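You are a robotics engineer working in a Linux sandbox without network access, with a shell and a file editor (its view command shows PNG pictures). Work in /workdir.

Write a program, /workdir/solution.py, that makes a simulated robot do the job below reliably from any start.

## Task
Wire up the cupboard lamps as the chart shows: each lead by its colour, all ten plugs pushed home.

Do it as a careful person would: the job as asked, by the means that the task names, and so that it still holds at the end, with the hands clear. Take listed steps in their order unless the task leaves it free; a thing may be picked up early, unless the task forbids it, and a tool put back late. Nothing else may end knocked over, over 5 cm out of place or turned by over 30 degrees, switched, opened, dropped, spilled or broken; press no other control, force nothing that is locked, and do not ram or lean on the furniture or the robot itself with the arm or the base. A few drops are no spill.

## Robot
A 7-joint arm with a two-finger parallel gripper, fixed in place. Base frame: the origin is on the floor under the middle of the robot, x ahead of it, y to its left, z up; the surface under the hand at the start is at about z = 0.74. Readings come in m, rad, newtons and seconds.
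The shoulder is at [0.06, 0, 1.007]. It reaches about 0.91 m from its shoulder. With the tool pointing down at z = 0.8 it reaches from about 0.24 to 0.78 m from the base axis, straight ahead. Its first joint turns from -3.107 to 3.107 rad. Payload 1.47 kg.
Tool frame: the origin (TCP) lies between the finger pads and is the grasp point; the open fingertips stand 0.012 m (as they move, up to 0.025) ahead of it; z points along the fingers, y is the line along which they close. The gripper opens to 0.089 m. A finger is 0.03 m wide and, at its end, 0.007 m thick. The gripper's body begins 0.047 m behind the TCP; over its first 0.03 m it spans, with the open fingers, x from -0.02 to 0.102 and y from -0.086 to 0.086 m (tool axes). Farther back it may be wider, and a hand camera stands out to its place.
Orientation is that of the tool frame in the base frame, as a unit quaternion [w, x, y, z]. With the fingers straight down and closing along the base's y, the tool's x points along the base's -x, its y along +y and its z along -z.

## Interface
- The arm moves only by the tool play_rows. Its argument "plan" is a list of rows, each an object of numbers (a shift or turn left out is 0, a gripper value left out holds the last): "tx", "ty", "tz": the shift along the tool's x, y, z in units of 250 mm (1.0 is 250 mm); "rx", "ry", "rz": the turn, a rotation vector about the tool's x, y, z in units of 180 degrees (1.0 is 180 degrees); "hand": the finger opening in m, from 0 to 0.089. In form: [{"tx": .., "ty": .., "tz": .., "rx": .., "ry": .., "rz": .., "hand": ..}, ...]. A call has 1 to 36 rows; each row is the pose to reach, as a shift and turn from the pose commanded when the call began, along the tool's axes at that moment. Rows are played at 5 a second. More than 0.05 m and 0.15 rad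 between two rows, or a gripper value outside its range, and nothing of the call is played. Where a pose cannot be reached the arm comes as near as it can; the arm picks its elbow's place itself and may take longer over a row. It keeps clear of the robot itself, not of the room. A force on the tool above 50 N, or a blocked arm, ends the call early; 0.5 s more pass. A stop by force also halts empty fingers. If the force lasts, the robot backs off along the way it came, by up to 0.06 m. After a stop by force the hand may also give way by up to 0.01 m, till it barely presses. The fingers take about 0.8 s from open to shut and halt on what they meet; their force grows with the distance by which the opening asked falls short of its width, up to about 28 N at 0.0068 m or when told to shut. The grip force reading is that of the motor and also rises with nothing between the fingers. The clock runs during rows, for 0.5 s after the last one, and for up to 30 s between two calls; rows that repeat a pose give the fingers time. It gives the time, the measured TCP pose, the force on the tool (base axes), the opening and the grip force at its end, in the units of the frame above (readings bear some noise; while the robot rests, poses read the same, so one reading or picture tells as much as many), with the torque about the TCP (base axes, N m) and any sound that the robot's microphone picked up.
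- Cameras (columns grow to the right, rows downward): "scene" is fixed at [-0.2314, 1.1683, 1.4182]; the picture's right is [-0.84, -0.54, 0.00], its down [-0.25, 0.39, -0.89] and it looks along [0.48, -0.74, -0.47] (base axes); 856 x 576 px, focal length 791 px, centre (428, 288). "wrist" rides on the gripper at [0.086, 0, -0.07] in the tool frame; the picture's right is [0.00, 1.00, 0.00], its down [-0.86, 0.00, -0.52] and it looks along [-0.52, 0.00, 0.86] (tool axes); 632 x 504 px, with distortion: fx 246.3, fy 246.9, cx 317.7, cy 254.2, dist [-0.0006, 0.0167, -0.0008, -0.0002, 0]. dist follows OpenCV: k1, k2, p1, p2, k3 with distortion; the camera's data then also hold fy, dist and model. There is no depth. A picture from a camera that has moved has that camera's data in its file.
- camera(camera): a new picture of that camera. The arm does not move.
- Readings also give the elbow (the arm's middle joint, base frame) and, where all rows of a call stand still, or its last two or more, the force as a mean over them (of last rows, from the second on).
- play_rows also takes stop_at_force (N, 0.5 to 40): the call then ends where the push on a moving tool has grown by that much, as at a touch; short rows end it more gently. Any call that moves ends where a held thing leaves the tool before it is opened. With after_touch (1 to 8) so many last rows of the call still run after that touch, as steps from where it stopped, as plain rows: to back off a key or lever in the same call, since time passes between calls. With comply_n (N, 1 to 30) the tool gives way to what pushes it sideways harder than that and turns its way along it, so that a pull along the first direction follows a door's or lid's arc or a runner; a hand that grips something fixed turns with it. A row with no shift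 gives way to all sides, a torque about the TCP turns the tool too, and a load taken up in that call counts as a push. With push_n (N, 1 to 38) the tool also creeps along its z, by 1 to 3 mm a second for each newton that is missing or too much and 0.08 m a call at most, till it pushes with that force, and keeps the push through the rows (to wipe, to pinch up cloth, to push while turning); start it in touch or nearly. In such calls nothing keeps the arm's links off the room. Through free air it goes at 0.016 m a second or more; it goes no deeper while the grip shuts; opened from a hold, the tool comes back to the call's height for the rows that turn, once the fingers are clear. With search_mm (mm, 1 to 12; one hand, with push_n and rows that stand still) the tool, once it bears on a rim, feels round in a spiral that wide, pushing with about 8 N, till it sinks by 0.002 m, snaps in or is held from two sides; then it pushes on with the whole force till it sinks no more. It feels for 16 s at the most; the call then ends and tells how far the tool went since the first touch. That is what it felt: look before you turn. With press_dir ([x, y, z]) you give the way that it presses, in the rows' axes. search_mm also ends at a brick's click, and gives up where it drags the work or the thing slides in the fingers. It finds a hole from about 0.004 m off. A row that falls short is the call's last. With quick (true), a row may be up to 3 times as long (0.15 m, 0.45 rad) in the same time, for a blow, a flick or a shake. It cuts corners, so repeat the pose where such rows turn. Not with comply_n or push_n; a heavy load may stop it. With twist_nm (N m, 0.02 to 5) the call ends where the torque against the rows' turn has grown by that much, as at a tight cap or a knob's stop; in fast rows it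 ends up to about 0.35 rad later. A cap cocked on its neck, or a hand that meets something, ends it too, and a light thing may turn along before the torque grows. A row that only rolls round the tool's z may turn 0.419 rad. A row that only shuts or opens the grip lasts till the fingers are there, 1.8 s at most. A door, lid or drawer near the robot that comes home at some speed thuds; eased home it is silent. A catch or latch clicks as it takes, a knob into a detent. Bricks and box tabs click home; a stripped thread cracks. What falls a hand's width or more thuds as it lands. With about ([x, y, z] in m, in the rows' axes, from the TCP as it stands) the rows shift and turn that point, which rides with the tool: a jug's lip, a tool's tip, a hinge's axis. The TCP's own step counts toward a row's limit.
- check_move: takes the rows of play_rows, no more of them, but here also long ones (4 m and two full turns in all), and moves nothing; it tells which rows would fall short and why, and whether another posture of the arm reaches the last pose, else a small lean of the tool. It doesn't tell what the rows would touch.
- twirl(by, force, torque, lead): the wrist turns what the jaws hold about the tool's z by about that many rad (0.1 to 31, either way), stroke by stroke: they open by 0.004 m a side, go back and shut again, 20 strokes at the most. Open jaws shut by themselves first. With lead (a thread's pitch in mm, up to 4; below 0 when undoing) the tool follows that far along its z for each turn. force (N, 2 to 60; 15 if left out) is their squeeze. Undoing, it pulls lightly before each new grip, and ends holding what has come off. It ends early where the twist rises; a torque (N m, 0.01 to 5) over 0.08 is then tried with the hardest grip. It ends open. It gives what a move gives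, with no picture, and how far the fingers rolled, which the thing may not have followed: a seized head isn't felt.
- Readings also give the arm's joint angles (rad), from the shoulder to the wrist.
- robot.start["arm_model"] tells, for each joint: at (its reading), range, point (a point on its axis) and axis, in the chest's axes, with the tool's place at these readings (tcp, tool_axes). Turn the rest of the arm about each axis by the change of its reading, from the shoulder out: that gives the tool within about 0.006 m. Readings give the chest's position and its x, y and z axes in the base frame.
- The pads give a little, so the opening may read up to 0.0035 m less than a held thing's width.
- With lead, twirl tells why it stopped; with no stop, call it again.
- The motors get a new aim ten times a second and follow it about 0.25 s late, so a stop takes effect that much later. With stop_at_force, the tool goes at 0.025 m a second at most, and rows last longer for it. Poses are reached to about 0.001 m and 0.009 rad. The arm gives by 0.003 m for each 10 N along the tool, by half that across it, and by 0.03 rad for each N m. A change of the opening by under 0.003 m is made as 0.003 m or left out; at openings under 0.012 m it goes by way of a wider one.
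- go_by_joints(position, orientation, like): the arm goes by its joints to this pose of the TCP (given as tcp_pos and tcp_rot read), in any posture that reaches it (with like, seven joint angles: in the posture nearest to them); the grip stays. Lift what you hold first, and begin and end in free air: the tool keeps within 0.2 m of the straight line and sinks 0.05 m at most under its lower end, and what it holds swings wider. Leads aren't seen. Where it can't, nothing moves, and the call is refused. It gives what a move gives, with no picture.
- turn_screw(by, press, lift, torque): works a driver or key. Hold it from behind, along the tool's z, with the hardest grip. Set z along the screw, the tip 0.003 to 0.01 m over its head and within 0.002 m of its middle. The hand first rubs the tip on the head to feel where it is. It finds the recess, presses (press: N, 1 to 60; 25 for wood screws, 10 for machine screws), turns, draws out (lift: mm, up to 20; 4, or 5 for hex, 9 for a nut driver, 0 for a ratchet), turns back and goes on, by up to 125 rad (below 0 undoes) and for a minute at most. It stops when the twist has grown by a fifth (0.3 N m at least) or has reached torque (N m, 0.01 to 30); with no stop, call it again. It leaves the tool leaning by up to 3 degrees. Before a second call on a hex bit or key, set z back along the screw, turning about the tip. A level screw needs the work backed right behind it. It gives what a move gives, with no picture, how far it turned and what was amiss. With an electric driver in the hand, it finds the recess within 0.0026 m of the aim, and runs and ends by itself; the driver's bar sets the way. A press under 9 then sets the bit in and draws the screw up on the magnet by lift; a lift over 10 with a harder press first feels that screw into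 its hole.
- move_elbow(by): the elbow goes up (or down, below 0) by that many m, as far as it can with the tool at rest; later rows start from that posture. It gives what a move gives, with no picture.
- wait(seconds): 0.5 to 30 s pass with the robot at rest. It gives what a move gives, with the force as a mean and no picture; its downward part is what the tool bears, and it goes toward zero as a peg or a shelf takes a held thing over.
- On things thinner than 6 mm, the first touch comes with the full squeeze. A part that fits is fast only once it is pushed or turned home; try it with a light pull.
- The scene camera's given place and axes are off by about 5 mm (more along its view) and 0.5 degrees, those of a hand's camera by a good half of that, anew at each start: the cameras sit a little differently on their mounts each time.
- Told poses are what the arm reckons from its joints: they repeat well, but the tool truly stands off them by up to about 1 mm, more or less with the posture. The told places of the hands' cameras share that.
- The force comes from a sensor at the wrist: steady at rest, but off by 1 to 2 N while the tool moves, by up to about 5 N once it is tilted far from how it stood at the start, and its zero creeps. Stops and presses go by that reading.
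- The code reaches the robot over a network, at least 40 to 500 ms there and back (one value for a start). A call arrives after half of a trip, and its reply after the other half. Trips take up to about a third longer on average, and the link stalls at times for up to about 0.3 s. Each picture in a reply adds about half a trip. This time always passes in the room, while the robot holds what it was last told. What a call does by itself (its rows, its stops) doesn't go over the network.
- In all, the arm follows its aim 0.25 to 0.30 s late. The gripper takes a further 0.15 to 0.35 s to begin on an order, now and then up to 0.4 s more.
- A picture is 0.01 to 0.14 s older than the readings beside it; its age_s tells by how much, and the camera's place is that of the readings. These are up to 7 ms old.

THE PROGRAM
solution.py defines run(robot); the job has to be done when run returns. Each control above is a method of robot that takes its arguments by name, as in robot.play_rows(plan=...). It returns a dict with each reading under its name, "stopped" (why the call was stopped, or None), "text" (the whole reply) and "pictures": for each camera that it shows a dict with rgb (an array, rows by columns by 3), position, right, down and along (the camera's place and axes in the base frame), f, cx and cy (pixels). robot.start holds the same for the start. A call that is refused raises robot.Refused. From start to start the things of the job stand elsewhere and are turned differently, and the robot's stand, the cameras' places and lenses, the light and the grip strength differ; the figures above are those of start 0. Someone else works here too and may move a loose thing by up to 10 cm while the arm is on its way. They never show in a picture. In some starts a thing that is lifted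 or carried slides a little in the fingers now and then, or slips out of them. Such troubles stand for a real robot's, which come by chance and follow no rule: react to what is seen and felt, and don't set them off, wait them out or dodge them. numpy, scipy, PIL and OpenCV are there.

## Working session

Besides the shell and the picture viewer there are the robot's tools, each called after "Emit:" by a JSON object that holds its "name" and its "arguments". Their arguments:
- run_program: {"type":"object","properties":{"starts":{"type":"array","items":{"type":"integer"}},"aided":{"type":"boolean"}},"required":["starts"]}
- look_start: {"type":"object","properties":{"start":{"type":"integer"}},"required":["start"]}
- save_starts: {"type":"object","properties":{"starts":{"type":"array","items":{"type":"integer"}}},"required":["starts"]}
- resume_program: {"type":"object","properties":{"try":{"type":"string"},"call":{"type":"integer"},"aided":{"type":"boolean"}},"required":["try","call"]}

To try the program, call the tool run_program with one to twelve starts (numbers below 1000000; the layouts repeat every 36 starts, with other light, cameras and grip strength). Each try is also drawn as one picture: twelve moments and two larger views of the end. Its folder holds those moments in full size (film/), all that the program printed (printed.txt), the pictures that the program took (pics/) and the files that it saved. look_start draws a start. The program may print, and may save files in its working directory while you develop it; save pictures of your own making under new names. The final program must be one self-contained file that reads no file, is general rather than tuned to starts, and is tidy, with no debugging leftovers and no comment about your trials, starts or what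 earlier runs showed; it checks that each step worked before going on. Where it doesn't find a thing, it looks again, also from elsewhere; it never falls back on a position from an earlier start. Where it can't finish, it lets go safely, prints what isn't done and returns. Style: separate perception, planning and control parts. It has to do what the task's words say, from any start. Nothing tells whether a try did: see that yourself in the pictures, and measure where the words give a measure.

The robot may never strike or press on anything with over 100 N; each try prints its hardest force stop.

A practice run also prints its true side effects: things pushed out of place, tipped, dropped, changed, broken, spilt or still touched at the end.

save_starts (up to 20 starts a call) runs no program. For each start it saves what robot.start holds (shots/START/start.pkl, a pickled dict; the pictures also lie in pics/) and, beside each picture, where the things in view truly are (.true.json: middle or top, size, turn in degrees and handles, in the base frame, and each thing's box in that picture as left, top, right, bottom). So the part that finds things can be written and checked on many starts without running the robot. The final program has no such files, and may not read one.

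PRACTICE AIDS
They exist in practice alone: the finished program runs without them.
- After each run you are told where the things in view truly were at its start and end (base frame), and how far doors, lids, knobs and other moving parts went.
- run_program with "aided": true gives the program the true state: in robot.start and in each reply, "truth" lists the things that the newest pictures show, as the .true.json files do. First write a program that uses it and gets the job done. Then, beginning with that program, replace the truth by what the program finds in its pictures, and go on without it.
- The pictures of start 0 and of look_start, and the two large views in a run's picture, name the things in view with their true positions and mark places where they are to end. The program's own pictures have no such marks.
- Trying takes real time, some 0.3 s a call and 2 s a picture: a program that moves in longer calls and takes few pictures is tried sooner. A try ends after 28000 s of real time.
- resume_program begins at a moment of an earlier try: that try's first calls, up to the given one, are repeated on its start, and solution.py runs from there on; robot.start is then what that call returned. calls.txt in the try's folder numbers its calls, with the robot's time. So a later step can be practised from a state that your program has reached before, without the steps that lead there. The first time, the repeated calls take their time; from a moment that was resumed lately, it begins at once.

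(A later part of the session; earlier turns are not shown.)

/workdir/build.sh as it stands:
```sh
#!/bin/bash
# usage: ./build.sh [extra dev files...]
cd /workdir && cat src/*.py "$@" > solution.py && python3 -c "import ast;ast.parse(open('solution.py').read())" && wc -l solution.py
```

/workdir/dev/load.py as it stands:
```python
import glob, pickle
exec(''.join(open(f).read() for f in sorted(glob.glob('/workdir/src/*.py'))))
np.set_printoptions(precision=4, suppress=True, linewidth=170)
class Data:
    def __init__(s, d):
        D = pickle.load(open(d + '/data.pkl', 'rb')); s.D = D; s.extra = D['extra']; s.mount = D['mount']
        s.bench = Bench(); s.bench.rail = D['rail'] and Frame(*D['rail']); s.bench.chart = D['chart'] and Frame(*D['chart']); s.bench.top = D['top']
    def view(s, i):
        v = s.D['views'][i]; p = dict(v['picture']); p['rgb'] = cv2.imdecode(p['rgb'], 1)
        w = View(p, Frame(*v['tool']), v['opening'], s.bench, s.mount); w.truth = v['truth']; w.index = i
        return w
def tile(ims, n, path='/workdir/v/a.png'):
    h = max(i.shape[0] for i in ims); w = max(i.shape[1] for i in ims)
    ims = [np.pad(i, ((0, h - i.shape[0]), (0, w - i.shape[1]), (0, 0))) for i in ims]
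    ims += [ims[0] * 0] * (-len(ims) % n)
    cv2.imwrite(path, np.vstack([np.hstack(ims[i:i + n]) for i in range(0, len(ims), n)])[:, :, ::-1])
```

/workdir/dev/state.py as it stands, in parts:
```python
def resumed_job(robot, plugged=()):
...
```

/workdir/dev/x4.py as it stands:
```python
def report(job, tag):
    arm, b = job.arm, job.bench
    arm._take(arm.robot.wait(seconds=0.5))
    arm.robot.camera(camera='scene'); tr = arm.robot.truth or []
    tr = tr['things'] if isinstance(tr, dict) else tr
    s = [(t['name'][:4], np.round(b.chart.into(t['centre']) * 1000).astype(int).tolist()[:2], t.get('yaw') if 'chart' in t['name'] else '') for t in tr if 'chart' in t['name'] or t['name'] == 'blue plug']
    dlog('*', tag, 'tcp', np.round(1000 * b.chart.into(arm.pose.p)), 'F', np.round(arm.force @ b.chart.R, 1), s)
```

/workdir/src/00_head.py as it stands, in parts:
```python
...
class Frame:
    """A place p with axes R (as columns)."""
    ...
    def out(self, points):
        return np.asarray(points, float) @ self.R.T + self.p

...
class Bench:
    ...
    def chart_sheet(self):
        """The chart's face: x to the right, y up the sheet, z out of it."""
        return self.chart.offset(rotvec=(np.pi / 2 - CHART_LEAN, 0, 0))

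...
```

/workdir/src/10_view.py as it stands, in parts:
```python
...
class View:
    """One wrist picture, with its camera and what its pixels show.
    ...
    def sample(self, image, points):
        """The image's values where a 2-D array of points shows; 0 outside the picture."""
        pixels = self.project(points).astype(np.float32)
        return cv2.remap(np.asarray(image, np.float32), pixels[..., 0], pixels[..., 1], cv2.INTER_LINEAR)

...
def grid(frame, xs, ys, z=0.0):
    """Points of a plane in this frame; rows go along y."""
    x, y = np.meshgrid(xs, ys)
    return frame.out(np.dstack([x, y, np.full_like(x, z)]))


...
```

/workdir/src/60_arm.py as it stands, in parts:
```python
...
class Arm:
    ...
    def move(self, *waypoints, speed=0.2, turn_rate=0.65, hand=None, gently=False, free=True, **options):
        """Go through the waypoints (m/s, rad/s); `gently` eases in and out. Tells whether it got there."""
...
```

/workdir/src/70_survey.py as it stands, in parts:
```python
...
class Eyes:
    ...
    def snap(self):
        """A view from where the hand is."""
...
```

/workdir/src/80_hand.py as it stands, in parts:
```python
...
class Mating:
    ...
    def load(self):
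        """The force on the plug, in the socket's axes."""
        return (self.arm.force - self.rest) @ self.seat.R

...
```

```bash
cd /workdir && for s in 5 32 24; do grep -E '^\*|Error|Setback|^real' runs/027_start$s/log.txt | cut -c1-170; echo; done
```

```text
* pinch 0.1791
* tcp [256.0, -20.0, 65.0] F [-0.54, 0.21, -0.2] w 0.0013 [('blue', [-55, -80], ''), ('blue', [311, 36], ''), ('wiri', [2, 95], -101.0)]
* tcp [111.0, -39.0, 42.0] F [0.65, 0.32, 0.0] w 0.0013 [('blue', [-149, -114], ''), ('wiri', [-2, 93], -101.0)]
* tcp [257.0, -20.0, 64.0] F [-0.41, 0.03, -0.2] w 0.0013 [('blue', [-55, -79], ''), ('blue', [305, 43], ''), ('wiri', [-2, 93], -101.0)]
* tcp [112.0, -39.0, 42.0] F [0.79, 0.14, 0.0] w 0.0013 [('blue', [-151, -113], ''), ('wiri', [-3, 93], -102.0)]
* tcp [257.0, -21.0, 65.0] F [-0.41, 0.03, -0.2] w 0.0013 [('blue', [-56, -76], ''), ('blue', [291, 62], ''), ('wiri', [-3, 93], -102.0)]
* tcp [112.0, -38.0, 42.0] F [0.69, 0.12, -0.1] w 0.0013 [('blue', [-158, -109], ''), ('wiri', [-3, 93], -102.0)]
* tcp [257.0, -21.0, 64.0] F [-0.41, 0.03, -0.4] w 0.0013 [('blue', [-58, -73], ''), ('wiri', [-3, 93], -102.0)]
* tcp [111.0, -38.0, 42.0] F [0.79, 0.14, -0.1] w 0.0013 [('blue', [-160, -106], ''), ('wiri', [-3, 93], -102.0)]
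* tcp [256.0, -21.0, 64.0] F [-0.48, -0.19, -0.3] w 0.0013 [('blue', [-58, -70], ''), ('wiri', [-3, 93], -102.0)]
* tcp [111.0, -39.0, 42.0] F [0.77, 0.24, -0.1] w 0.0013 [('blue', [-164, -103], ''), ('wiri', [-3, 93], -102.0)]
* tcp [256.0, -21.0, 64.0] F [-0.31, 0.05, -0.2] w 0.0013 [('blue', [-58, -68], ''), ('wiri', [-3, 93], -102.0)]
* tcp [111.0, -38.0, 42.0] F [0.67, 0.22, -0.1] w 0.0013 [('blue', [-168, -99], ''), ('wiri', [-4, 93], -102.0)]
* tcp [257.0, -21.0, 65.0] F [-0.39, -0.07, -0.2] w 0.0013 [('blue', [-59, -65], ''), ('wiri', [-4, 93], -102.0)]
* tcp [112.0, -38.0, 42.0] F [0.69, 0.12, -0.1] w 0.0013 [('blue', [-171, -93], ''), ('wiri', [-4, 93], -102.0)]
* tcp [257.0, -22.0, 64.0] F [-0.38, -0.17, -0.2] w 0.0013 [('blue', [-60, -62], ''), ('wiri', [-4, 93], -102.0)]
* tcp [111.0, -39.0, 42.0] F [0.69, 0.12, -0.1] w 0.0013 [('blue', [-174, -91], ''), ('wiri', [-4, 93], -102.0)]
* tcp [257.0, -21.0, 65.0] F [-0.39, -0.07, -0.1] w 0.0013 [('blue', [-59, -59], ''), ('wiri', [-4, 93], -102.0)]
* tcp [111.0, -39.0, 42.0] F [0.59, 0.1, 0.1] w 0.0013 [('blue', [-175, -89], ''), ('wiri', [-5, 93], -102.0)]
* tcp [257.0, -21.0, 64.0] F [-0.39, -0.07, -0.3] w 0.0013 [('blue', [-59, -59], ''), ('wiri', [-5, 93], -102.0)]
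* tcp [111.0, -39.0, 42.0] F [0.69, 0.12, 0.0] w 0.0013 [('blue', [-176, -88], ''), ('wiri', [-5, 93], -102.0)]
* tcp [257.0, -21.0, 64.0] F [-0.39, -0.07, -0.2] w 0.0013 [('blue', [-60, -59], ''), ('wiri', [-5, 93], -102.0)]
* tcp [112.0, -39.0, 42.0] F [0.61, 0.01, -0.1] w 0.0013 [('blue', [-177, -87], ''), ('wiri', [-5, 93], -102.0)]
* tcp [257.0, -21.0, 64.0] F [-0.43, 0.13, -0.2] w 0.0013 [('blue', [-60, -58], ''), ('wiri', [-5, 93], -102.0)]
* tcp [111.0, -38.0, 42.0] F [0.69, 0.12, -0.3] w 0.0013 [('blue', [-179, -84], ''), ('wiri', [-5, 93], -102.0)]
* tcp [256.0, -21.0, 65.0] F [-0.2, -0.03, -0.2] w 0.0013 [('blue', [-60, -57], ''), ('wiri', [-5, 93], -102.0)]
* tcp [111.0, -38.0, 41.0] F [0.74, 0.43, 0.0] w 0.0013 [('blue', [-179, -84], ''), ('wiri', [-5, 93], -102.0)]
* tcp [257.0, -21.0, 65.0] F [-0.41, 0.03, -0.1] w 0.0013 [('blue', [-60, -55], ''), ('wiri', [-5, 93], -102.0)]
* tcp [112.0, -38.0, 42.0] F [0.9, 0.06, 0.0] w 0.0013 [('blue', [-181, -81], ''), ('wiri', [-5, 93], -102.0)]
    raise Setback("the cord is still pinched under the chart")
<run_path>.Setback: the cord is still pinched under the chart
real 780.6512 cpu 5.3634 rss 264

* pinch 0.1376
* tcp [261.0, -15.0, 74.0] F [0.03, 0.41, -0.3] w 0.0024 [('blue', [97, -35], ''), ('wiri', [80, 84], -95.0)]
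* tcp [100.0, -33.0, 43.0] F [1.07, 0.28, 0.6] w 0.0024 [('blue', [-70, -48], ''), ('blue', [418, 108], ''), ('wiri', [44, 78], -101.0)]
* tcp [261.0, -15.0, 74.0] F [-0.35, 0.25, 0.3] w 0.002 [('blue', [96, -29], ''), ('blue', [420, 93], ''), ('wiri', [70, 82], -97.0)]
* tcp [100.0, -34.0, 42.0] F [0.95, 0.36, 0.6] w 0.002 [('blue', [-71, -39], ''), ('blue', [422, 110], ''), ('wiri', [44, 79], -101.0)]
* tcp [261.0, -15.0, 73.0] F [-0.33, 0.15, 0.1] w 0.0017 [('blue', [95, -26], ''), ('blue', [426, 94], ''), ('wiri', [64, 82], -98.0)]
* tcp [99.0, -33.0, 43.0] F [1.28, 0.21, 0.3] w 0.0017 [('blue', [-71, -32], ''), ('blue', [425, 111], ''), ('wiri', [43, 80], -102.0)]
* tcp [261.0, -15.0, 73.0] F [-0.21, 0.07, 0.1] w 0.0014 [('blue', [95, -26], ''), ('blue', [428, 95], ''), ('wiri', [51, 83], -100.0)]
* tcp [99.0, -33.0, 43.0] F [1.43, 0.54, 0.4] w 0.0014 [('blue', [-71, -32], ''), ('blue', [422, 110], ''), ('wiri', [44, 83], -101.0)]
* tcp [261.0, -15.0, 73.0] F [-0.21, 0.07, 0.2] w 0.0014 [('blue', [96, -31], ''), ('wiri', [44, 83], -101.0)]
* tcp [100.0, -32.0, 43.0] F [1.02, -0.03, 0.2] w 0.0014 [('blue', [-70, -31], ''), ('blue', [417, 106], ''), ('wiri', [44, 83], -101.0)]
* tcp [261.0, -15.0, 74.0] F [-0.08, -0.12, 0.2] w 0.0014 [('blue', [96, -24], ''), ('blue', [419, 91], ''), ('wiri', [44, 83], -101.0)]
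* tcp [100.0, -33.0, 43.0] F [1.2, 0.1, 0.6] w 0.0014 [('blue', [-70, -31], ''), ('blue', [415, 103], ''), ('wiri', [44, 83], -101.0)]
* tcp [261.0, -15.0, 73.0] F [0.15, -0.28, 0.5] w 0.0014 [('blue', [96, -24], ''), ('blue', [418, 91], ''), ('wiri', [44, 83], -101.0)]
* tcp [100.0, -33.0, 43.0] F [1.04, -0.13, 0.3] w 0.0014 [('blue', [-70, -18], ''), ('blue', [414, 102], ''), ('wiri', [44, 83], -101.0)]
* tcp [261.0, -15.0, 73.0] F [-0.23, 0.16, 0.3] w 0.0014 [('blue', [96, -24], ''), ('blue', [419, 90], ''), ('wiri', [44, 83], -101.0)]
* tcp [100.0, -33.0, 43.0] F [0.94, -0.15, 0.2] w 0.0014 [('blue', [-70, -18], ''), ('blue', [414, 102], ''), ('wiri', [44, 83], -101.0)]
* tcp [261.0, -15.0, 74.0] F [-0.21, 0.07, 0.1] w 0.0014 [('blue', [96, -25], ''), ('blue', [418, 89], ''), ('wiri', [44, 83], -101.0)]
* tcp [100.0, -33.0, 43.0] F [0.94, -0.15, 0.4] w 0.0014 [('blue', [-70, -18], ''), ('blue', [413, 102], ''), ('wiri', [44, 83], -101.0)]
* tcp [261.0, -15.0, 73.0] F [-0.51, -0.59, 0.3] w 0.0014 [('blue', [96, -24], ''), ('blue', [417, 90], ''), ('wiri', [44, 83], -101.0)]
* tcp [99.0, -33.0, 43.0] F [0.66, -0.3, 0.2] w 0.0014 [('blue', [-71, -20], ''), ('blue', [413, 102], ''), ('wiri', [44, 83], -101.0)]
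* tcp [261.0, -14.0, 73.0] F [-0.26, -0.25, 0.2] w 0.0014 [('blue', [97, -25], ''), ('blue', [417, 90], ''), ('wiri', [44, 83], -101.0)]
* tcp [100.0, -33.0, 43.0] F [0.66, -0.3, 0.0] w 0.0014 [('blue', [-71, -21], ''), ('blue', [412, 103], ''), ('wiri', [44, 83], -101.0)]
* tcp [261.0, -15.0, 73.0] F [-0.44, -0.38, 0.3] w 0.0014 [('blue', [96, -25], ''), ('wiri', [44, 83], -101.0)]
* tcp [100.0, -33.0, 42.0] F [0.58, -0.41, 0.2] w 0.0014 [('blue', [-72, -27], ''), ('blue', [412, 104], ''), ('wiri', [44, 83], -101.0)]
* tcp [261.0, -16.0, 74.0] F [-0.44, -0.38, 0.0] w 0.0014 [('blue', [96, -26], ''), ('wiri', [44, 83], -101.0)]
* tcp [100.0, -33.0, 42.0] F [0.51, -0.02, -0.2] w 0.0014 [('blue', [-71, -30], ''), ('blue', [411, 105], ''), ('wiri', [44, 83], -101.0)]
    raise Setback("the pinched cord was lost or could not be moved")
<run_path>.Setback: the pinched cord was lost or could not be moved
real 860.0644 cpu 5.017 rss 264

* pinch -0.1969
* tcp [-277.0, -18.0, 95.0] F [0.81, 0.02, -0.4] w 0.0022 [('blue', [-249, 63], ''), ('blue', [64, -62], ''), ('wiri', [-14, 95], -86.0)]
* tcp [-70.0, -36.0, 43.0] F [-0.11, -0.09, 0.2] w 0.0019 [('blue', [-239, 20], ''), ('blue', [242, -103], ''), ('wiri', [3, 93], -83.0)]
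* tcp [-277.0, -18.0, 95.0] F [0.2, -0.02, 0.2] w 0.0019 [('blue', [-285, 77], ''), ('blue', [62, -63], ''), ('wiri', [3, 93], -83.0)]
* tcp [-70.0, -36.0, 43.0] F [-0.23, -0.28, 0.2] w 0.0015 [('blue', [-242, 17], ''), ('blue', [241, -103], ''), ('wiri', [3, 93], -83.0)]
    raise Setback("the pinched cord was lost or could not be moved")
<run_path>.Setback: the pinched cord was lost or could not be moved
real 253.71 cpu 4.1587 rss 265
```

```bash
cd /workdir && ls runs/027_start5 runs/027_start5/pics | head -40; ls runs/027_start5/pics | wc -l; ls runs/027_start5/film
```

```text
runs/027_start5:
calls.txt
data.pkl
film
film.png
log.txt
pics
printed.txt
solution.py

runs/027_start5/pics:
000_scene.json
000_scene.png
000_wrist.json
000_wrist.png
004_wrist.json
004_wrist.png
006_wrist.json
006_wrist.png
008_wrist.json
008_wrist.png
012_wrist.json
012_wrist.png
014_wrist.json
014_wrist.png
019_wrist.json
019_wrist.png
024_wrist.json
024_wrist.png
029_wrist.json
029_wrist.png
031_wrist.json
031_wrist.png
035_wrist.json
035_wrist.png
037_wrist.json
037_wrist.png
039_wrist.json
039_wrist.png
042_wrist.json
94
00_0s.png
01_30s.png
02_70s.png
03_96s.png
04_129s.png
05_151s.png
06_184s.png
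07_205s.png
08_271s.png
09_315s.png
10_369s.png
11_381s.png
```

View /workdir/runs/027_start5/film.png

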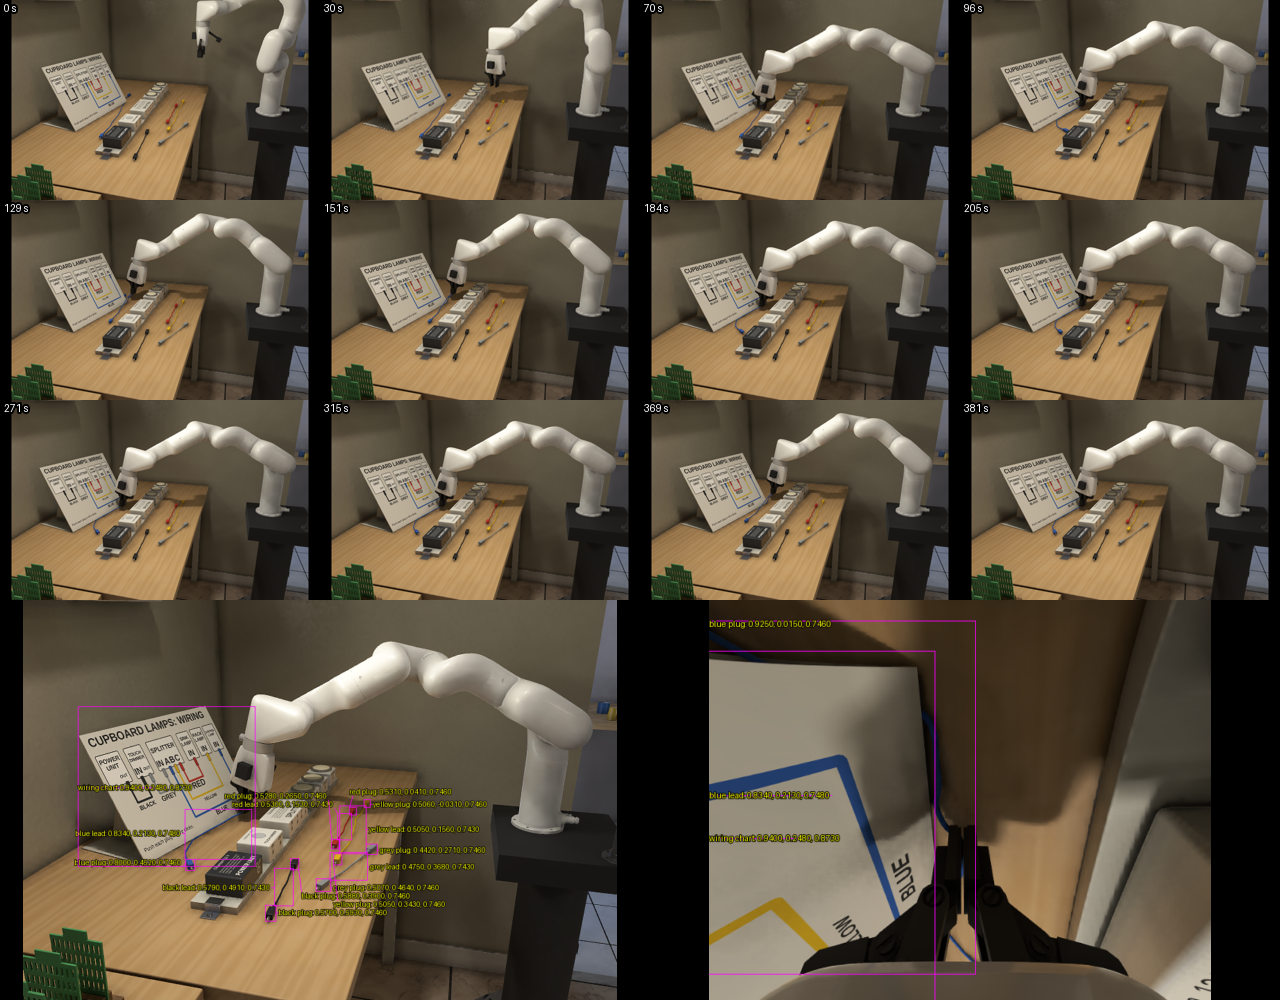

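```bash
cd /workdir && python3 - <<'E'
import glob,cv2,numpy as np
exec(open('dev/load.py').read())
fs=sorted(glob.glob('runs/027_start5/pics/*_wrist.png')); print([f[-13:-10] for f in fs])
sel=fs[-28:-22]
ims=[(255*(cv2.imread(f)[:430,60:600,::-1]/255.)**0.6).astype(np.uint8) for f in sel]
tile(ims,3)
E
```

```text
['000', '004', '006', '008', '012', '014', '019', '024', '029', '031', '035', '037', '039', '042', '044', '046', '049', '051']Traceback (most recent call last):
  File "<stdin>", line 6, in <module>
  File "<string>", line 13, in tile
ValueError: max() iterable argument is empty
```

View /workdir/v/a.png

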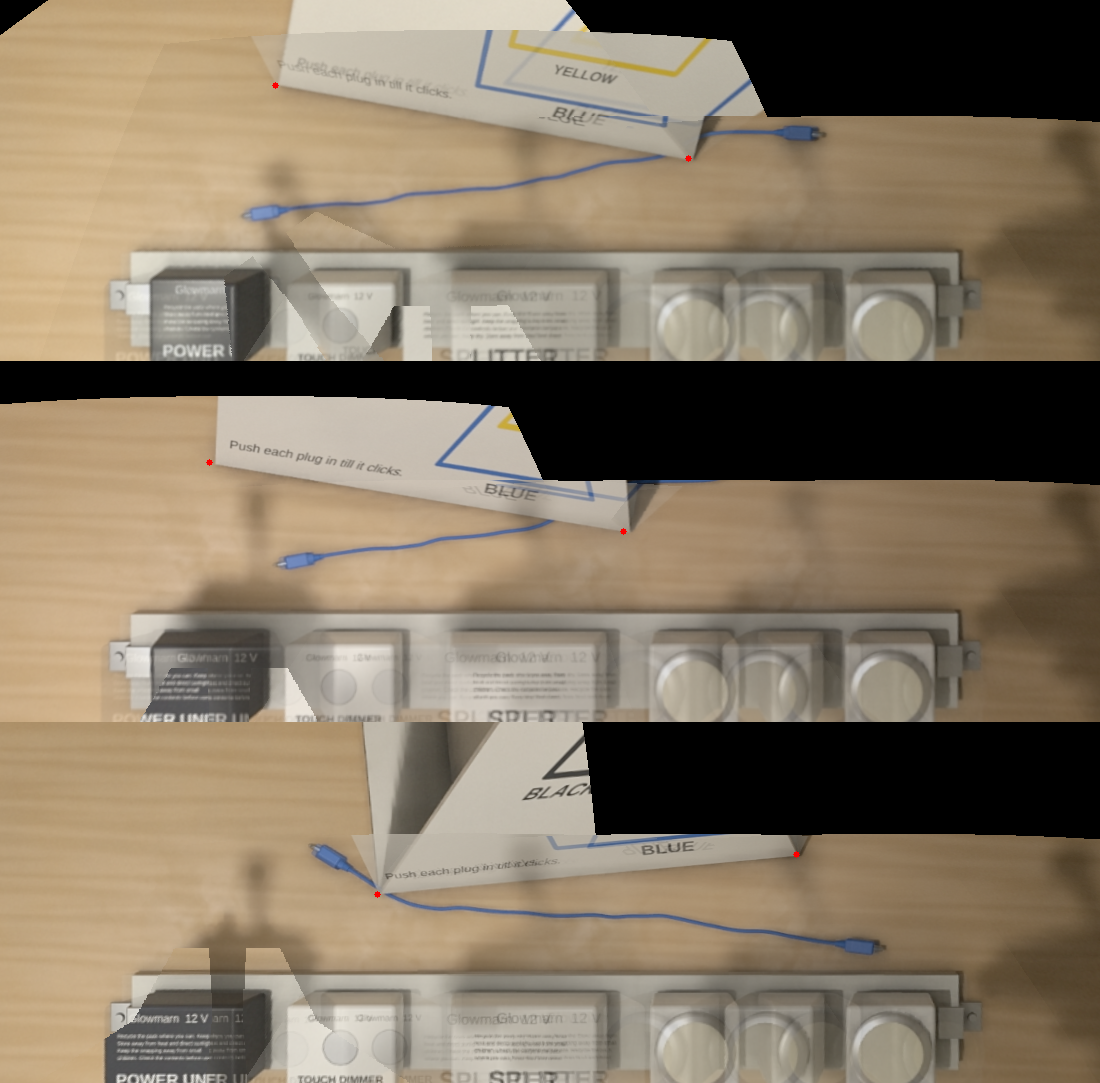

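```bash
cd /workdir && python3 - <<'E'
import glob,cv2,numpy as np
exec(open('dev/load.py').read())
fs=sorted(glob.glob('runs/027_start5/film/*.png'))
im=cv2.imread(fs[2]); print(im.shape)
ims=[cv2.resize((255*(cv2.imread(f)[200:400,250:500,::-1]/255.)**0.7).astype(np.uint8),None,fx=2,fy=2,interpolation=cv2.INTER_CUBIC) for f in fs[2:11]]
tile(ims,3)
E
```

```text
(400, 640, 3)
```

View /workdir/v/a.png

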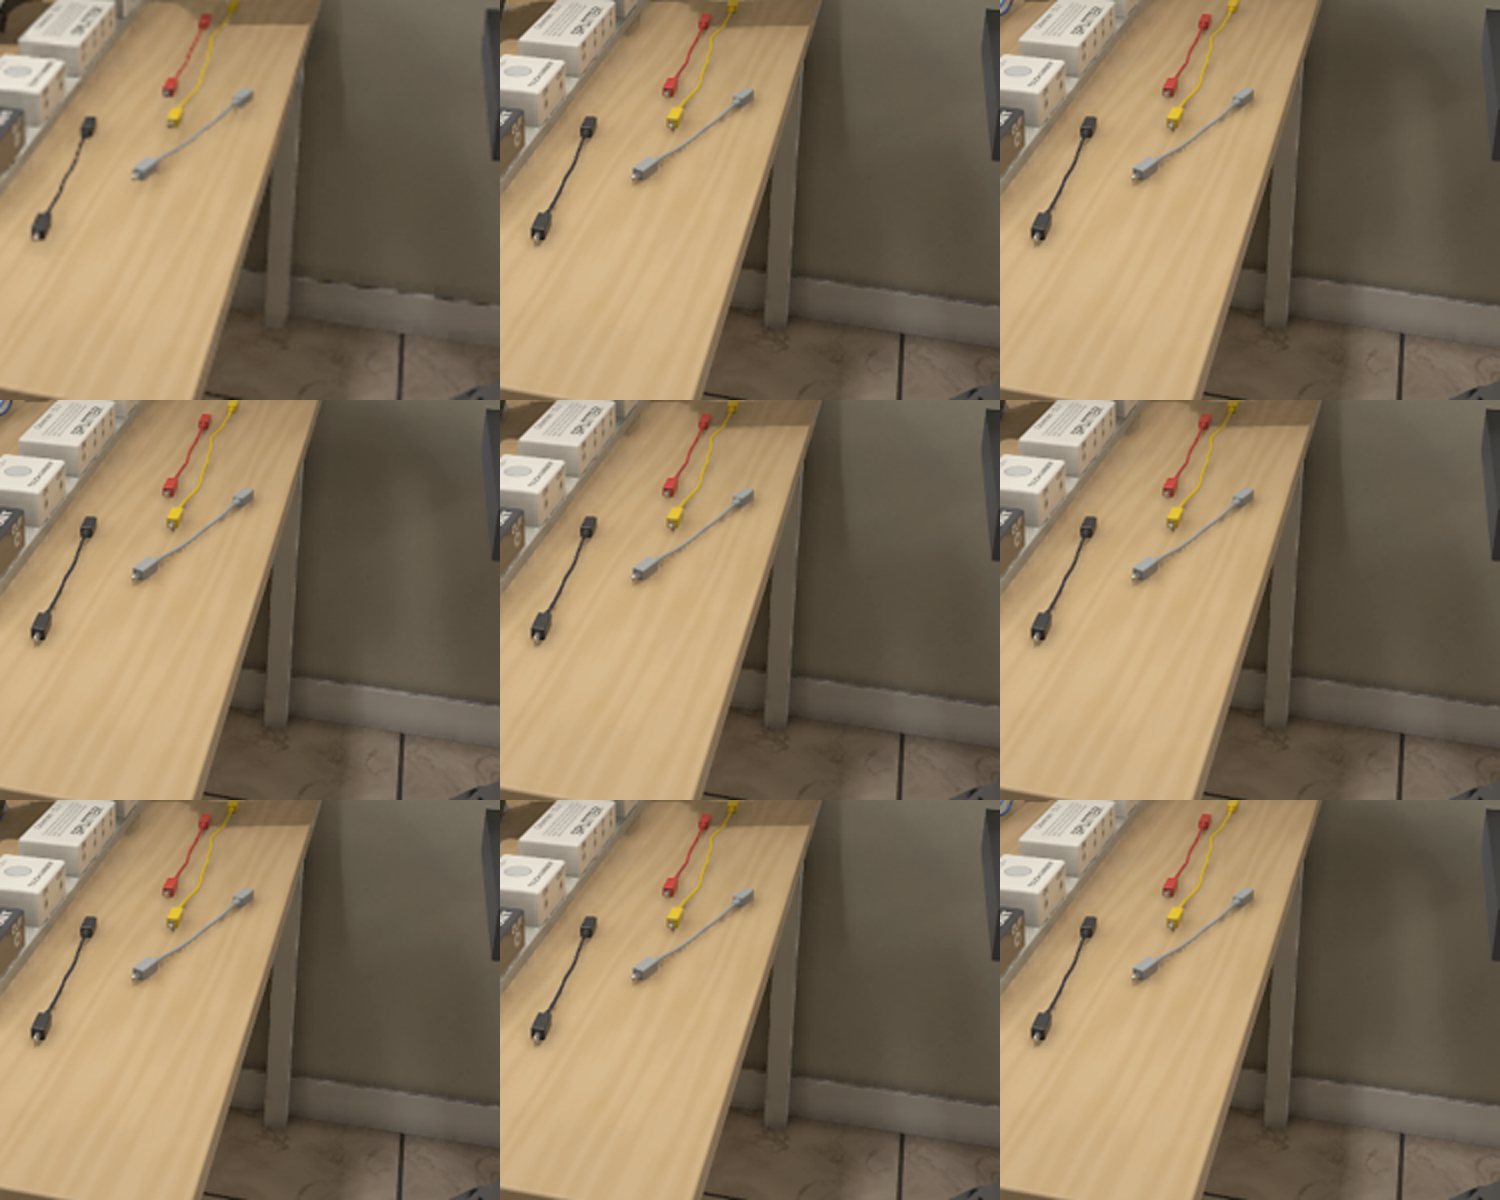

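```bash
cd /workdir && dev/lg.py 027_start5 46 68 | cut -c1-150; python3 dev/mkstate.py 027_start5; cat > dev/x5.py <<'E'
def run(robot):
    job = resumed_job(robot); arm, hand, b = job.arm, job.hand, job.bench
    C = b.chart; s = arm.aim
    def at(x, y, z): return Frame(C.out([x, y, z]), s.R)
    job.eyes.snap()
    for p in [(0.15, -0.035, 0.05), (0.19, -0.03, 0.055), (0.22, -0.025, 0.06), (0.257, -0.021, 0.065), (0.30, -0.021, 0.10)]:
        arm.move(at(*p), speed=0.02); report(job, 'p'); job.eyes.snap()
E
./build.sh dev/state.py dev/x4.py dev/x5.py dev/hook.py
```

```text
  #46 play 4  t 67.8 [.7909,.1554,.7855] ypr [-74.6,-2.2,13.6] F [.2,.1,.1] w .0221 q [.2,1,-0,1.1,-0,.8,1.5] 
  #47 play 8 {3} t 70.1 [.7952,.1567,.7688] ypr [-74.6,-2.2,13.6] F [-.1,-.1,1] w .0224 q [.2,1.1,-0,1,0,.8,1.5] ["stopped in row 8: force (line)"]
  #48 play 2  t 71.6 [.796,.157,.7663] ypr [-74.6,-2.2,13.6] F [0,0,.3] w .0013 q [.2,1.1,-0,1,0,.8,1.5] 
  #49 play 1  t 72.5 [.7961,.157,.7664] ypr [-74.6,-2.2,13.6] F [0,-.1,.2] w .0013 q [.2,1.1,-0,1,0,.8,1.5] 
  #50 play 5  t 74.1 [.7925,.1565,.7809] ypr [-74.6,-2.2,13.6] F [.3,-.5,.1] w .0013 q [.2,1.1,-0,1,0,.8,1.5] 
  #51 play 36 {12.0} t 81.9 [.7839,.0187,.8031] ypr [-98.2,3.6,13] F [.2,.6,-.1] w .0013 q [.1,.9,-.1,1.2,.1,.8,1.7] 
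  #52 play 3 {12.0} t 83.2 [.7838,.0109,.8051] ypr [-99.4,3.8,13.5] F [.4,.7,-.3] w .0013 q [.1,.9,-.1,1.3,.1,.8,1.7] 
  #53 wait 0  t 84.8 [.7838,.0109,.8049] ypr [-99.4,3.8,13.5] F [.3,.5,-.2] w .0013 q [.1,.9,-.1,1.3,.1,.8,1.7] 
* tcp [256,-20,65] F [-.54,.21,-.2] w .0013 [('blue',[-55,-80],''),('blue',[311,36],''),('wiri',[2,95],-101.0)]
  #55 play 36 {12.0} t 92.8 [.7886,.1455,.7829] ypr [-99.5,3.7,13.5] F [.2,-.7,0] w .0013 q [.3,1,-.1,1.1,.1,.8,1.9] 
  #56 play 4 {12.0} t 94.2 [.7904,.1571,.7822] ypr [-99.5,3.7,13.5] F [.2,-.8,-.1] w .0013 q [.3,1,-.1,1.1,.1,.8,1.9] 
  #57 wait 0  t 95.8 [.7904,.157,.7822] ypr [-99.5,3.7,13.5] F [.2,-.7,0] w .0013 q [.3,1,-.1,1.1,.1,.8,1.9] 
* tcp [111,-39,42] F [.65,.32,0] w .0013 [('blue',[-149,-114],''),('wiri',[-2,93],-101.0)]
  #59 play 36 {12.0} t 103.8 [.7834,.0182,.8026] ypr [-99.4,3.8,13.5] F [.1,.2,-.1] w .0013 q [.1,.9,-.1,1.3,.2,.7,1.7] 
  #60 play 3 {12.0} t 105.0 [.7832,.0105,.8041] ypr [-99.4,3.8,13.5] F [.2,.5,-.3] w .0013 q [.1,.9,-.1,1.3,.2,.8,1.7] 
  #61 wait 0  t 106.7 [.7832,.0105,.8043] ypr [-99.4,3.8,13.5] F [.1,.4,-.2] w .0013 q [.1,.9,-.1,1.3,.2,.8,1.7] 
* tcp [257,-20,64] F [-.41,.03,-.2] w .0013 [('blue',[-55,-79],''),('blue',[305,43],''),('wiri',[-2,93],-101.0)]
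  #63 play 36 {12.0} t 114.6 [.7885,.1449,.7832] ypr [-99.5,3.7,13.5] F [.1,-.6,-.1] w .0013 q [.3,1,-.1,1.1,.1,.8,1.9] 
  #64 play 4 {12.0} t 116.1 [.7903,.1566,.7823] ypr [-99.5,3.7,13.5] F [.1,-.9,-.1] w .0013 q [.3,1,-.1,1.1,.1,.8,1.9] 
  #65 wait 0  t 117.7 [.7903,.1565,.7824] ypr [-99.5,3.7,13.5] F [0,-.8,0] w .0013 q [.3,1,-.1,1.1,.1,.8,1.9] 
* tcp [112,-39,42] F [.79,.14,0] w .0013 [('blue',[-151,-113],''),('wiri',[-3,93],-102.0)]
  #67 play 36 {12.0} t 125.6 [.7832,.0179,.8028] ypr [-99.5,3.6,13] F [.2,.2,-.1] w .0013 q [.1,.9,-.1,1.2,.1,.8,1.7] 
  #68 play 3 {12.0} t 126.9 [.7829,.01,.805] ypr [-99.5,3.6,13] F [.1,.4,-.3] w .0013 q [.1,.9,-.1,1.2,.1,.8,1.7] 
2012 solution.py
```

Emit:
{"name": "resume_program", "arguments": {"try": "027_start5", "call": 50, "aided": true}}

```text
start 5: the program ran to its end; ended at 96 s after 21 calls; force stops 0; side effects: pel blue lead is still touched; picture: runs/028_start5/film.png
truly, at the start (base frame, m): black lead middle [0.579, 0.491, 0.743]; black plug middle [0.57, 0.593, 0.746], turned -84.0 degrees; black plug middle [0.588, 0.39, 0.746], turned -84.0 degrees; grey lead middle [0.475, 0.368, 0.743]; grey plug middle [0.507, 0.464, 0.746], turned -109.0 degrees; grey plug middle [0.442, 0.271, 0.746], turned -111.0 degrees; red lead middle [0.53, 0.153, 0.743]; red plug middle [0.528, 0.265, 0.746], turned -95.0 degrees; red plug middle [0.531, 0.041, 0.746], turned -90.0 degrees; yellow lead middle [0.505, 0.156, 0.743]; yellow plug middle [0.505, 0.343, 0.746], turned -174.0 degrees; yellow plug middle [0.506, -0.031, 0.746], turned -160.0 degrees; blue lead middle [0.795, 0.208, 0.743]; blue plug middle [0.757, 0.477, 0.746], turned -119.0 degrees; blue plug middle [0.836, -0.058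, 0.746], turned -67.0 degrees
truly, at the end (base frame, m): black lead middle [0.579, 0.491, 0.743]; black plug middle [0.57, 0.593, 0.746], turned -84.0 degrees; black plug middle [0.588, 0.39, 0.746], turned -84.0 degrees; grey lead middle [0.475, 0.368, 0.743]; grey plug middle [0.507, 0.464, 0.746], turned -109.0 degrees; grey plug middle [0.442, 0.271, 0.746], turned -111.0 degrees; red lead middle [0.53, 0.153, 0.743]; red plug middle [0.528, 0.265, 0.746], turned -95.0 degrees; red plug middle [0.531, 0.041, 0.746], turned -90.0 degrees; yellow lead middle [0.505, 0.156, 0.743]; yellow plug middle [0.505, 0.343, 0.746], turned -174.0 degrees; yellow plug middle [0.506, -0.031, 0.746], turned -160.0 degrees; blue lead middle [0.792, 0.06, 0.768]; blue plug middle [0.77, 0.277, 0.746], turned -175.0 degrees; blue plug middle [0.894, -0.087, 0.748], turned -153.0 degrees; wiring chart middle [0.923, 0.186, 0.873], turned -97.0 degrees
```

```bash
cd /workdir && grep '^\*' runs/028_start5/log.txt | cut -c1-200; python3 - <<'E'
exec(open('dev/load.py').read())
d=Data('/workdir/runs/028_start5')
tile([(255*(d.view(i).rgb[:430,60:600]/255.)**0.55).astype(np.uint8) for i in range(6)],3)
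E
```

```text
* p tcp [150.0, -36.0, 51.0] F [-0.2, -0.0, 0.2] [('blue', [-161, -116], ''), ('wiri', [1, 95], -101.0)]
* p tcp [190.0, -31.0, 55.0] F [-0.2, 0.2, 0.1] [('blue', [-120, -104], ''), ('wiri', [1, 95], -101.0)]
* p tcp [220.0, -25.0, 60.0] F [-0.1, 0.1, 0.0] [('blue', [-91, -97], ''), ('blue', [309, 47], ''), ('wiri', [1, 95], -101.0)]
* p tcp [257.0, -21.0, 65.0] F [-0.7, 0.3, -0.4] [('blue', [-55, -89], ''), ('blue', [304, 42], ''), ('wiri', [1, 95], -101.0)]
* p tcp [300.0, -21.0, 100.0] F [-0.4, 0.2, -1.0] [('blue', [-4, -80], ''), ('blue', [333, 105], ''), ('wiri', [59, 87], -97.0)]
```

View /workdir/v/a.png

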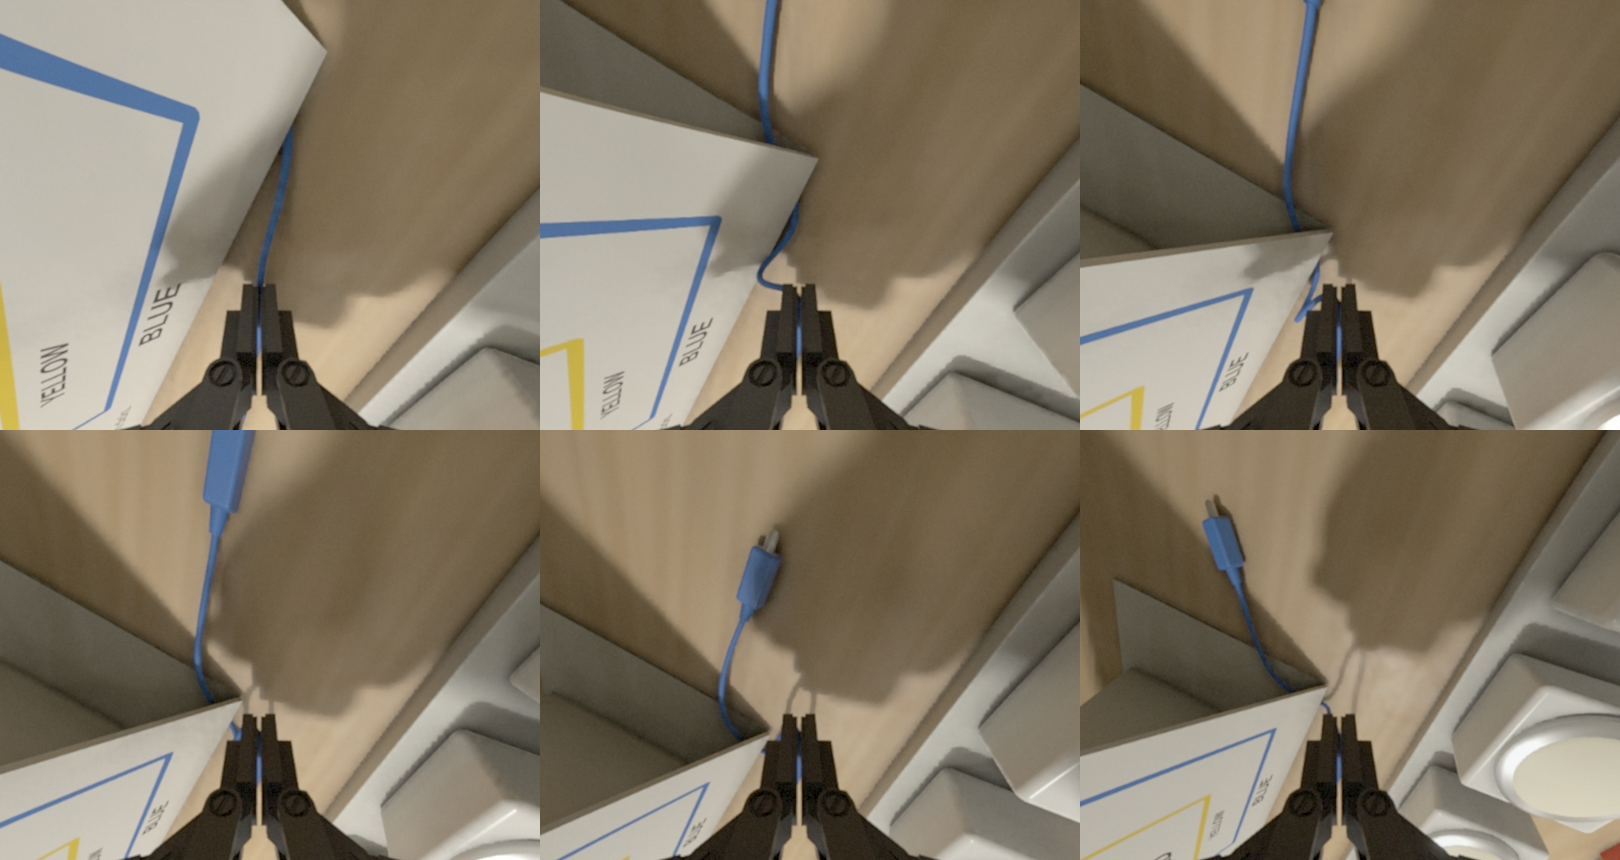

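```bash
cd /workdir && cat > dev/sc0.py <<'E'
exec(open('dev/load.py').read())
import json
ims=[]
for s in (5,32,24):
    run=f'/workdir/runs/027_start{s}'; d=Data(run); b=d.bench
    fs=sorted(glob.glob(run+'/pics/*_scene.png'))[:4]
    for f in fs:
        J=json.load(open(f[:-3]+'json')); J['rgb']=cv2.imread(f)[:,:,::-1]
        v=View(J,None,0,b,np.zeros(6))
        im=v.sample(v.rgb,grid(b.chart_sheet(),np.arange(-0.3,0.3,0.0015),np.arange(0.35,-0.05,-0.0015)))
        ims.append(im.astype(np.uint8))
tile(ims,4)
E
python3 dev/sc0.py; cat runs/027_start5/pics/000_scene.json | head -c 600
```

```text
{"position": [0.2788, 1.4006, 1.2593], "right": [-0.9684, -0.2493, 0.0], "down": [-0.0824, 0.32, -0.9438], "along": [0.2353, -0.914, -0.3304], "f": 791.3, "cx": 428.0, "cy": 288.0, "age_s": 0.029}
```

View /workdir/v/a.png

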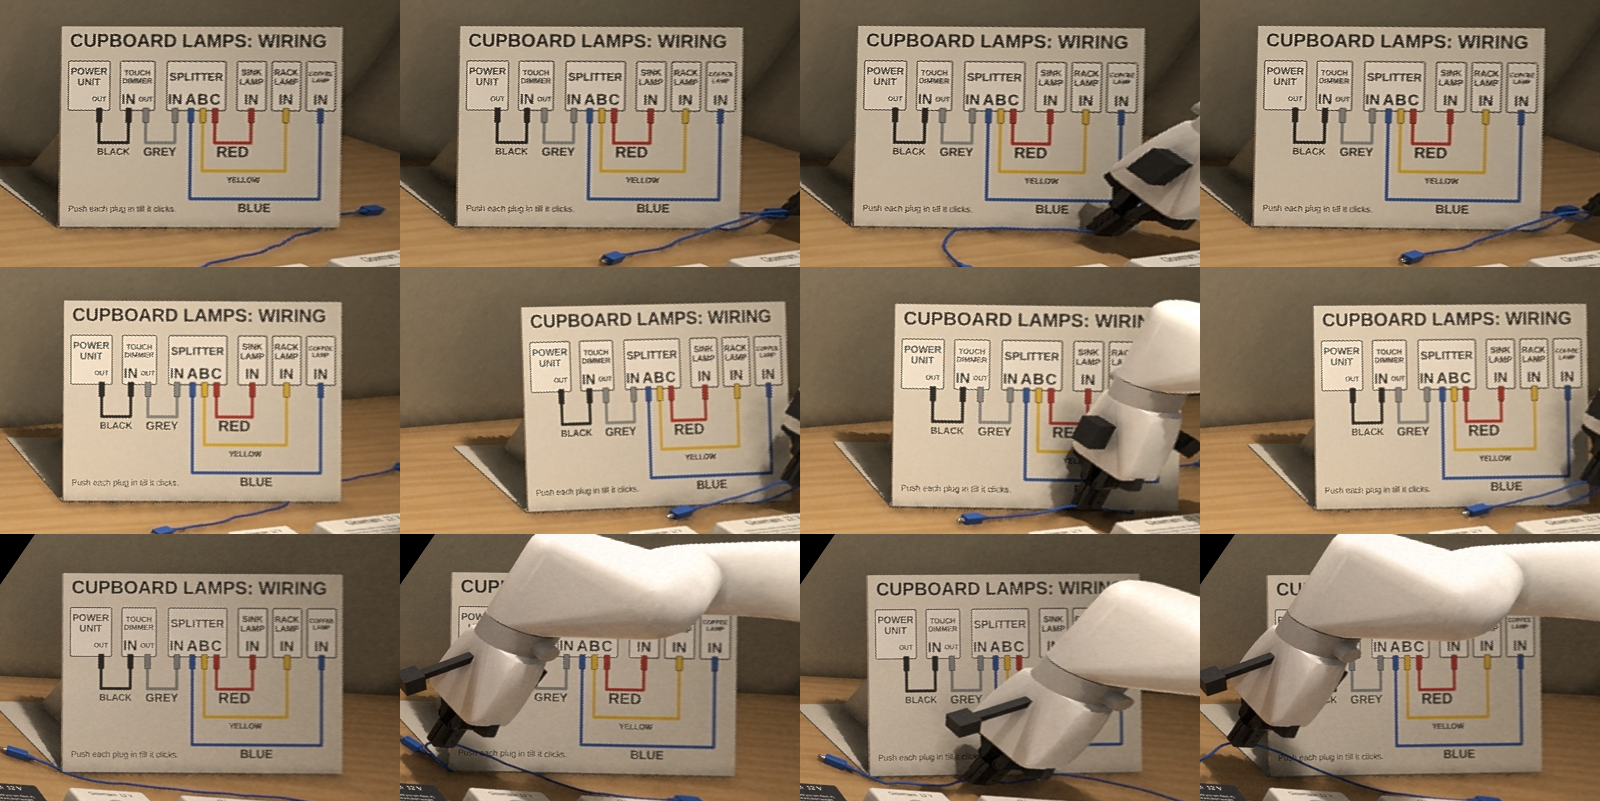

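```bash
cd /workdir && cp -r src dev/bak/src_1930_cordgrip && cp dev/bak/src_1840_plugrock/*.py src/ && sed -n 95,164p src/20_bench.py
```

```text
        fit = least_squares(errors, x, x_scale=spread, loss="soft_l1")
        x = fit.x
        rail = start.offset(x[:3], (0, 0, x[3]))
    seen = {index for _, indices, _ in sightings for index in indices}
    sound = len(seen) >= 6 and len(sightings) > 0.7 * len(views) and np.median(np.abs(fit.fun[:-len(x)])) < 1.2
    return rail.shifted(UP * (TABLE_Z - rail.p[2])), x[4:], sound


def find_table(views, bench):
    """The corners of the table top in the rail frame, as far as the wood can be seen to go."""
    step = 0.004
    xs, ys = np.arange(-0.36, 0.96, step), np.arange(-0.36, -0.02, step)
    tones, seen = mosaic(views, [blur(view.tones, 1.5) for view in views], [view.open_sight for view in views],
                         grid(bench.rail, xs, ys))
    near = seen & between(xs, *RAIL_SPAN) & between(ys, -0.12, -0.03)[:, None]
    usual = np.median(tones[near], axis=0)
    wood = seen & (tones[..., 1] > 0.68 * usual[1]) & (tones[..., 0] > 0.55 * usual[0])

    def edge(is_wood, places):
        return places[np.argmax(np.cumsum(is_wood - 0.5))]

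    columns = between(xs, *RAIL_SPAN)
    front = edge((wood[:, columns].sum(axis=1) / np.maximum(seen[:, columns].sum(axis=1), 1))[::-1], ys[::-1])
    share = wood[ys > front].sum(axis=0) / np.maximum(seen[ys > front].sum(axis=0), 1)
    left, right = edge(share[xs < 0][::-1], xs[xs < 0][::-1]), edge(share[xs > 0], xs[xs > 0])
    return (left, front), (right, bench.top[1][1])


def find_chart(views, bench):
    """The frame of the chart's foot: a straight pale edge behind the rail."""
    def pattern(x, y):
        return (np.abs(x) < CHART_WIDTH / 2) & (y > 0)

    images = [np.clip(view.paleness, 0, 1) * (1 - view.evidence["blue"]) * ramp(view.relative[..., 2], -0.5, -0.15)
              for view in views]
    frame, score = match_on_table(
        views, images, [view.open_sight & (view.rail_range > 5) for view in views], bench.rail,
        ((-0.3, 0.9), (0.05, 0.4)), 0.002, pattern, ((-0.25, 0.25), (-0.028, 0.024)), step=0.003)
    return frame if score > 0.6 else None


INKS = {"black": (0.82, 0.82, 0.8), "grey": (0.36, 0.33, 0.28), "red": (0.2, 0.8, 0.78),
        "yellow": (0.0, 0.2, 0.8), "blue": (0.82, 0.6, 0.2)}  # the share of red, green and blue light they take


def read_chart(view, sheet):
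    """For each colour, the two sockets that the chart joins with it; None if it can't be read.

    The chart draws the terminals side by side in the order of the sockets, each with its lead below it.
    """
    points = grid(sheet, np.arange(-0.19, 0.2, 0.001), np.arange(0.11, 0.21, 0.001))
    picture = blur(view.sample(view.rgb, points), 0.6)
    paper = blur(cv2.morphologyEx(picture, cv2.MORPH_CLOSE, np.ones((31, 31), np.uint8)), 3)
    names = [colour for colour in COLOURS for _ in range(2)]
    votes = Counter()
    for row in 1 - picture / np.maximum(paper, 1):
        strength = row.max(axis=1)
        strokes, count = label(strength > 0.2)
        if count == len(SOCKETS):
            inks = np.array([row[np.argmax(strength * (strokes == i + 1))] for i in range(count)])
            misfit = np.linalg.norm(inks[:, None] - [INKS[name] for name in names], axis=2)
            terminals, choices = linear_sum_assignment(misfit)
            if misfit[terminals, choices].max() < 0.45:
                votes[tuple(names[i] for i in choices)] += 1
    if not votes or max(votes.values()) < max(6, 0.8 * sum(votes.values())):
        return None
    colours = max(votes, key=votes.get)
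    return {colour: [socket for socket, c in zip(SOCKETS, colours) if c == colour] for colour in COLOURS}
```

Emit:
{"name": "save_starts", "arguments": {"starts": [41,77,113,68,104,140,60,96,132]}}

```text
shots/41: start.pkl, pics/000_scene.true.json, pics/000_wrist.true.json
shots/77: start.pkl, pics/000_scene.true.json, pics/000_wrist.true.json
shots/113: start.pkl, pics/000_scene.true.json, pics/000_wrist.true.json
shots/68: start.pkl, pics/000_scene.true.json, pics/000_wrist.true.json
shots/104: start.pkl, pics/000_scene.true.json, pics/000_wrist.true.json
shots/140: start.pkl, pics/000_scene.true.json, pics/000_wrist.true.json
shots/60: start.pkl, pics/000_scene.true.json, pics/000_wrist.true.json
shots/96: start.pkl, pics/000_scene.true.json, pics/000_wrist.true.json
shots/132: start.pkl, pics/000_scene.true.json, pics/000_wrist.true.json
```

```bash
cd /workdir && python3 - <<'E'
exec(open('dev/load.py').read())
import json
ims=[]
for s in (5,41,77,113,32,68,104,140,24,60,96,132):
    f=f'shots/{s}/pics/000_scene'; J=json.load(open(f+'.json'))
    t=json.load(open(f+'.true.json')); t=t['things'] if isinstance(t,dict) else t
    print(s,J['position'],J['f'],[x['centre'] for x in t if x['name'] in('blue plug','wiring chart')])
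    ims.append(cv2.resize(cv2.imread(f+'.png')[:,:,::-1],None,fx=.4,fy=.4,interpolation=cv2.INTER_AREA))
tile(ims,4)
E
```

```text
5 [0.2788, 1.4006, 1.2593] 791.3 [[0.757, 0.477, 0.746], [0.836, -0.058, 0.746]]
41 [0.272, 1.3701, 1.3551] 791.3 [[0.757, 0.477, 0.746], [0.836, -0.058, 0.746]]
77 [-0.0133, 1.241, 1.3913] 791.3 [[0.757, 0.477, 0.746], [0.836, -0.058, 0.746]]
113 [0.3218, 1.0921, 1.0499] 791.3 [[0.757, 0.477, 0.746], [0.836, -0.058, 0.746]]
32 [-0.0818, 1.3169, 1.3832] 791.3 [[0.62, 0.443, 0.746], [0.716, -0.089, 0.746], [0.777, 0.303, 0.873]]
68 [-0.0436, 0.9801, 1.2299] 752.3 [[0.62, 0.443, 0.746], [0.716, -0.089, 0.746]]
104 [0.0039, 1.015, 1.2078] 791.3 [[0.62, 0.443, 0.746], [0.716, -0.089, 0.746], [0.777, 0.303, 0.873]]
140 [-0.1039, 0.957, 1.187] 788.8 [[0.621, 0.442, 0.746], [0.716, -0.089, 0.746]]
24 [0.0226, 0.9419, 1.2486] 712.1 [[0.684, 0.462, 0.747], [0.596, -0.067, 0.746], [0.763, 0.212, 0.873]]
60 [-0.0911, 0.9231, 1.111] 791.3 [[0.684, 0.462, 0.747], [0.596, -0.067, 0.746], [0.763, 0.212, 0.873]]
96 [-0.0102, 0.987, 1.05] 791.3 [[0.684, 0.462, 0.747], [0.596, -0.067, 0.746], [0.763, 0.212, 0.873]]
132 [0.0478, 0.9791, 1.19] 789.2 [[0.684, 0.462, 0.747], [0.596, -0.068, 0.746], [0.763, 0.212, 0.873]]
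```

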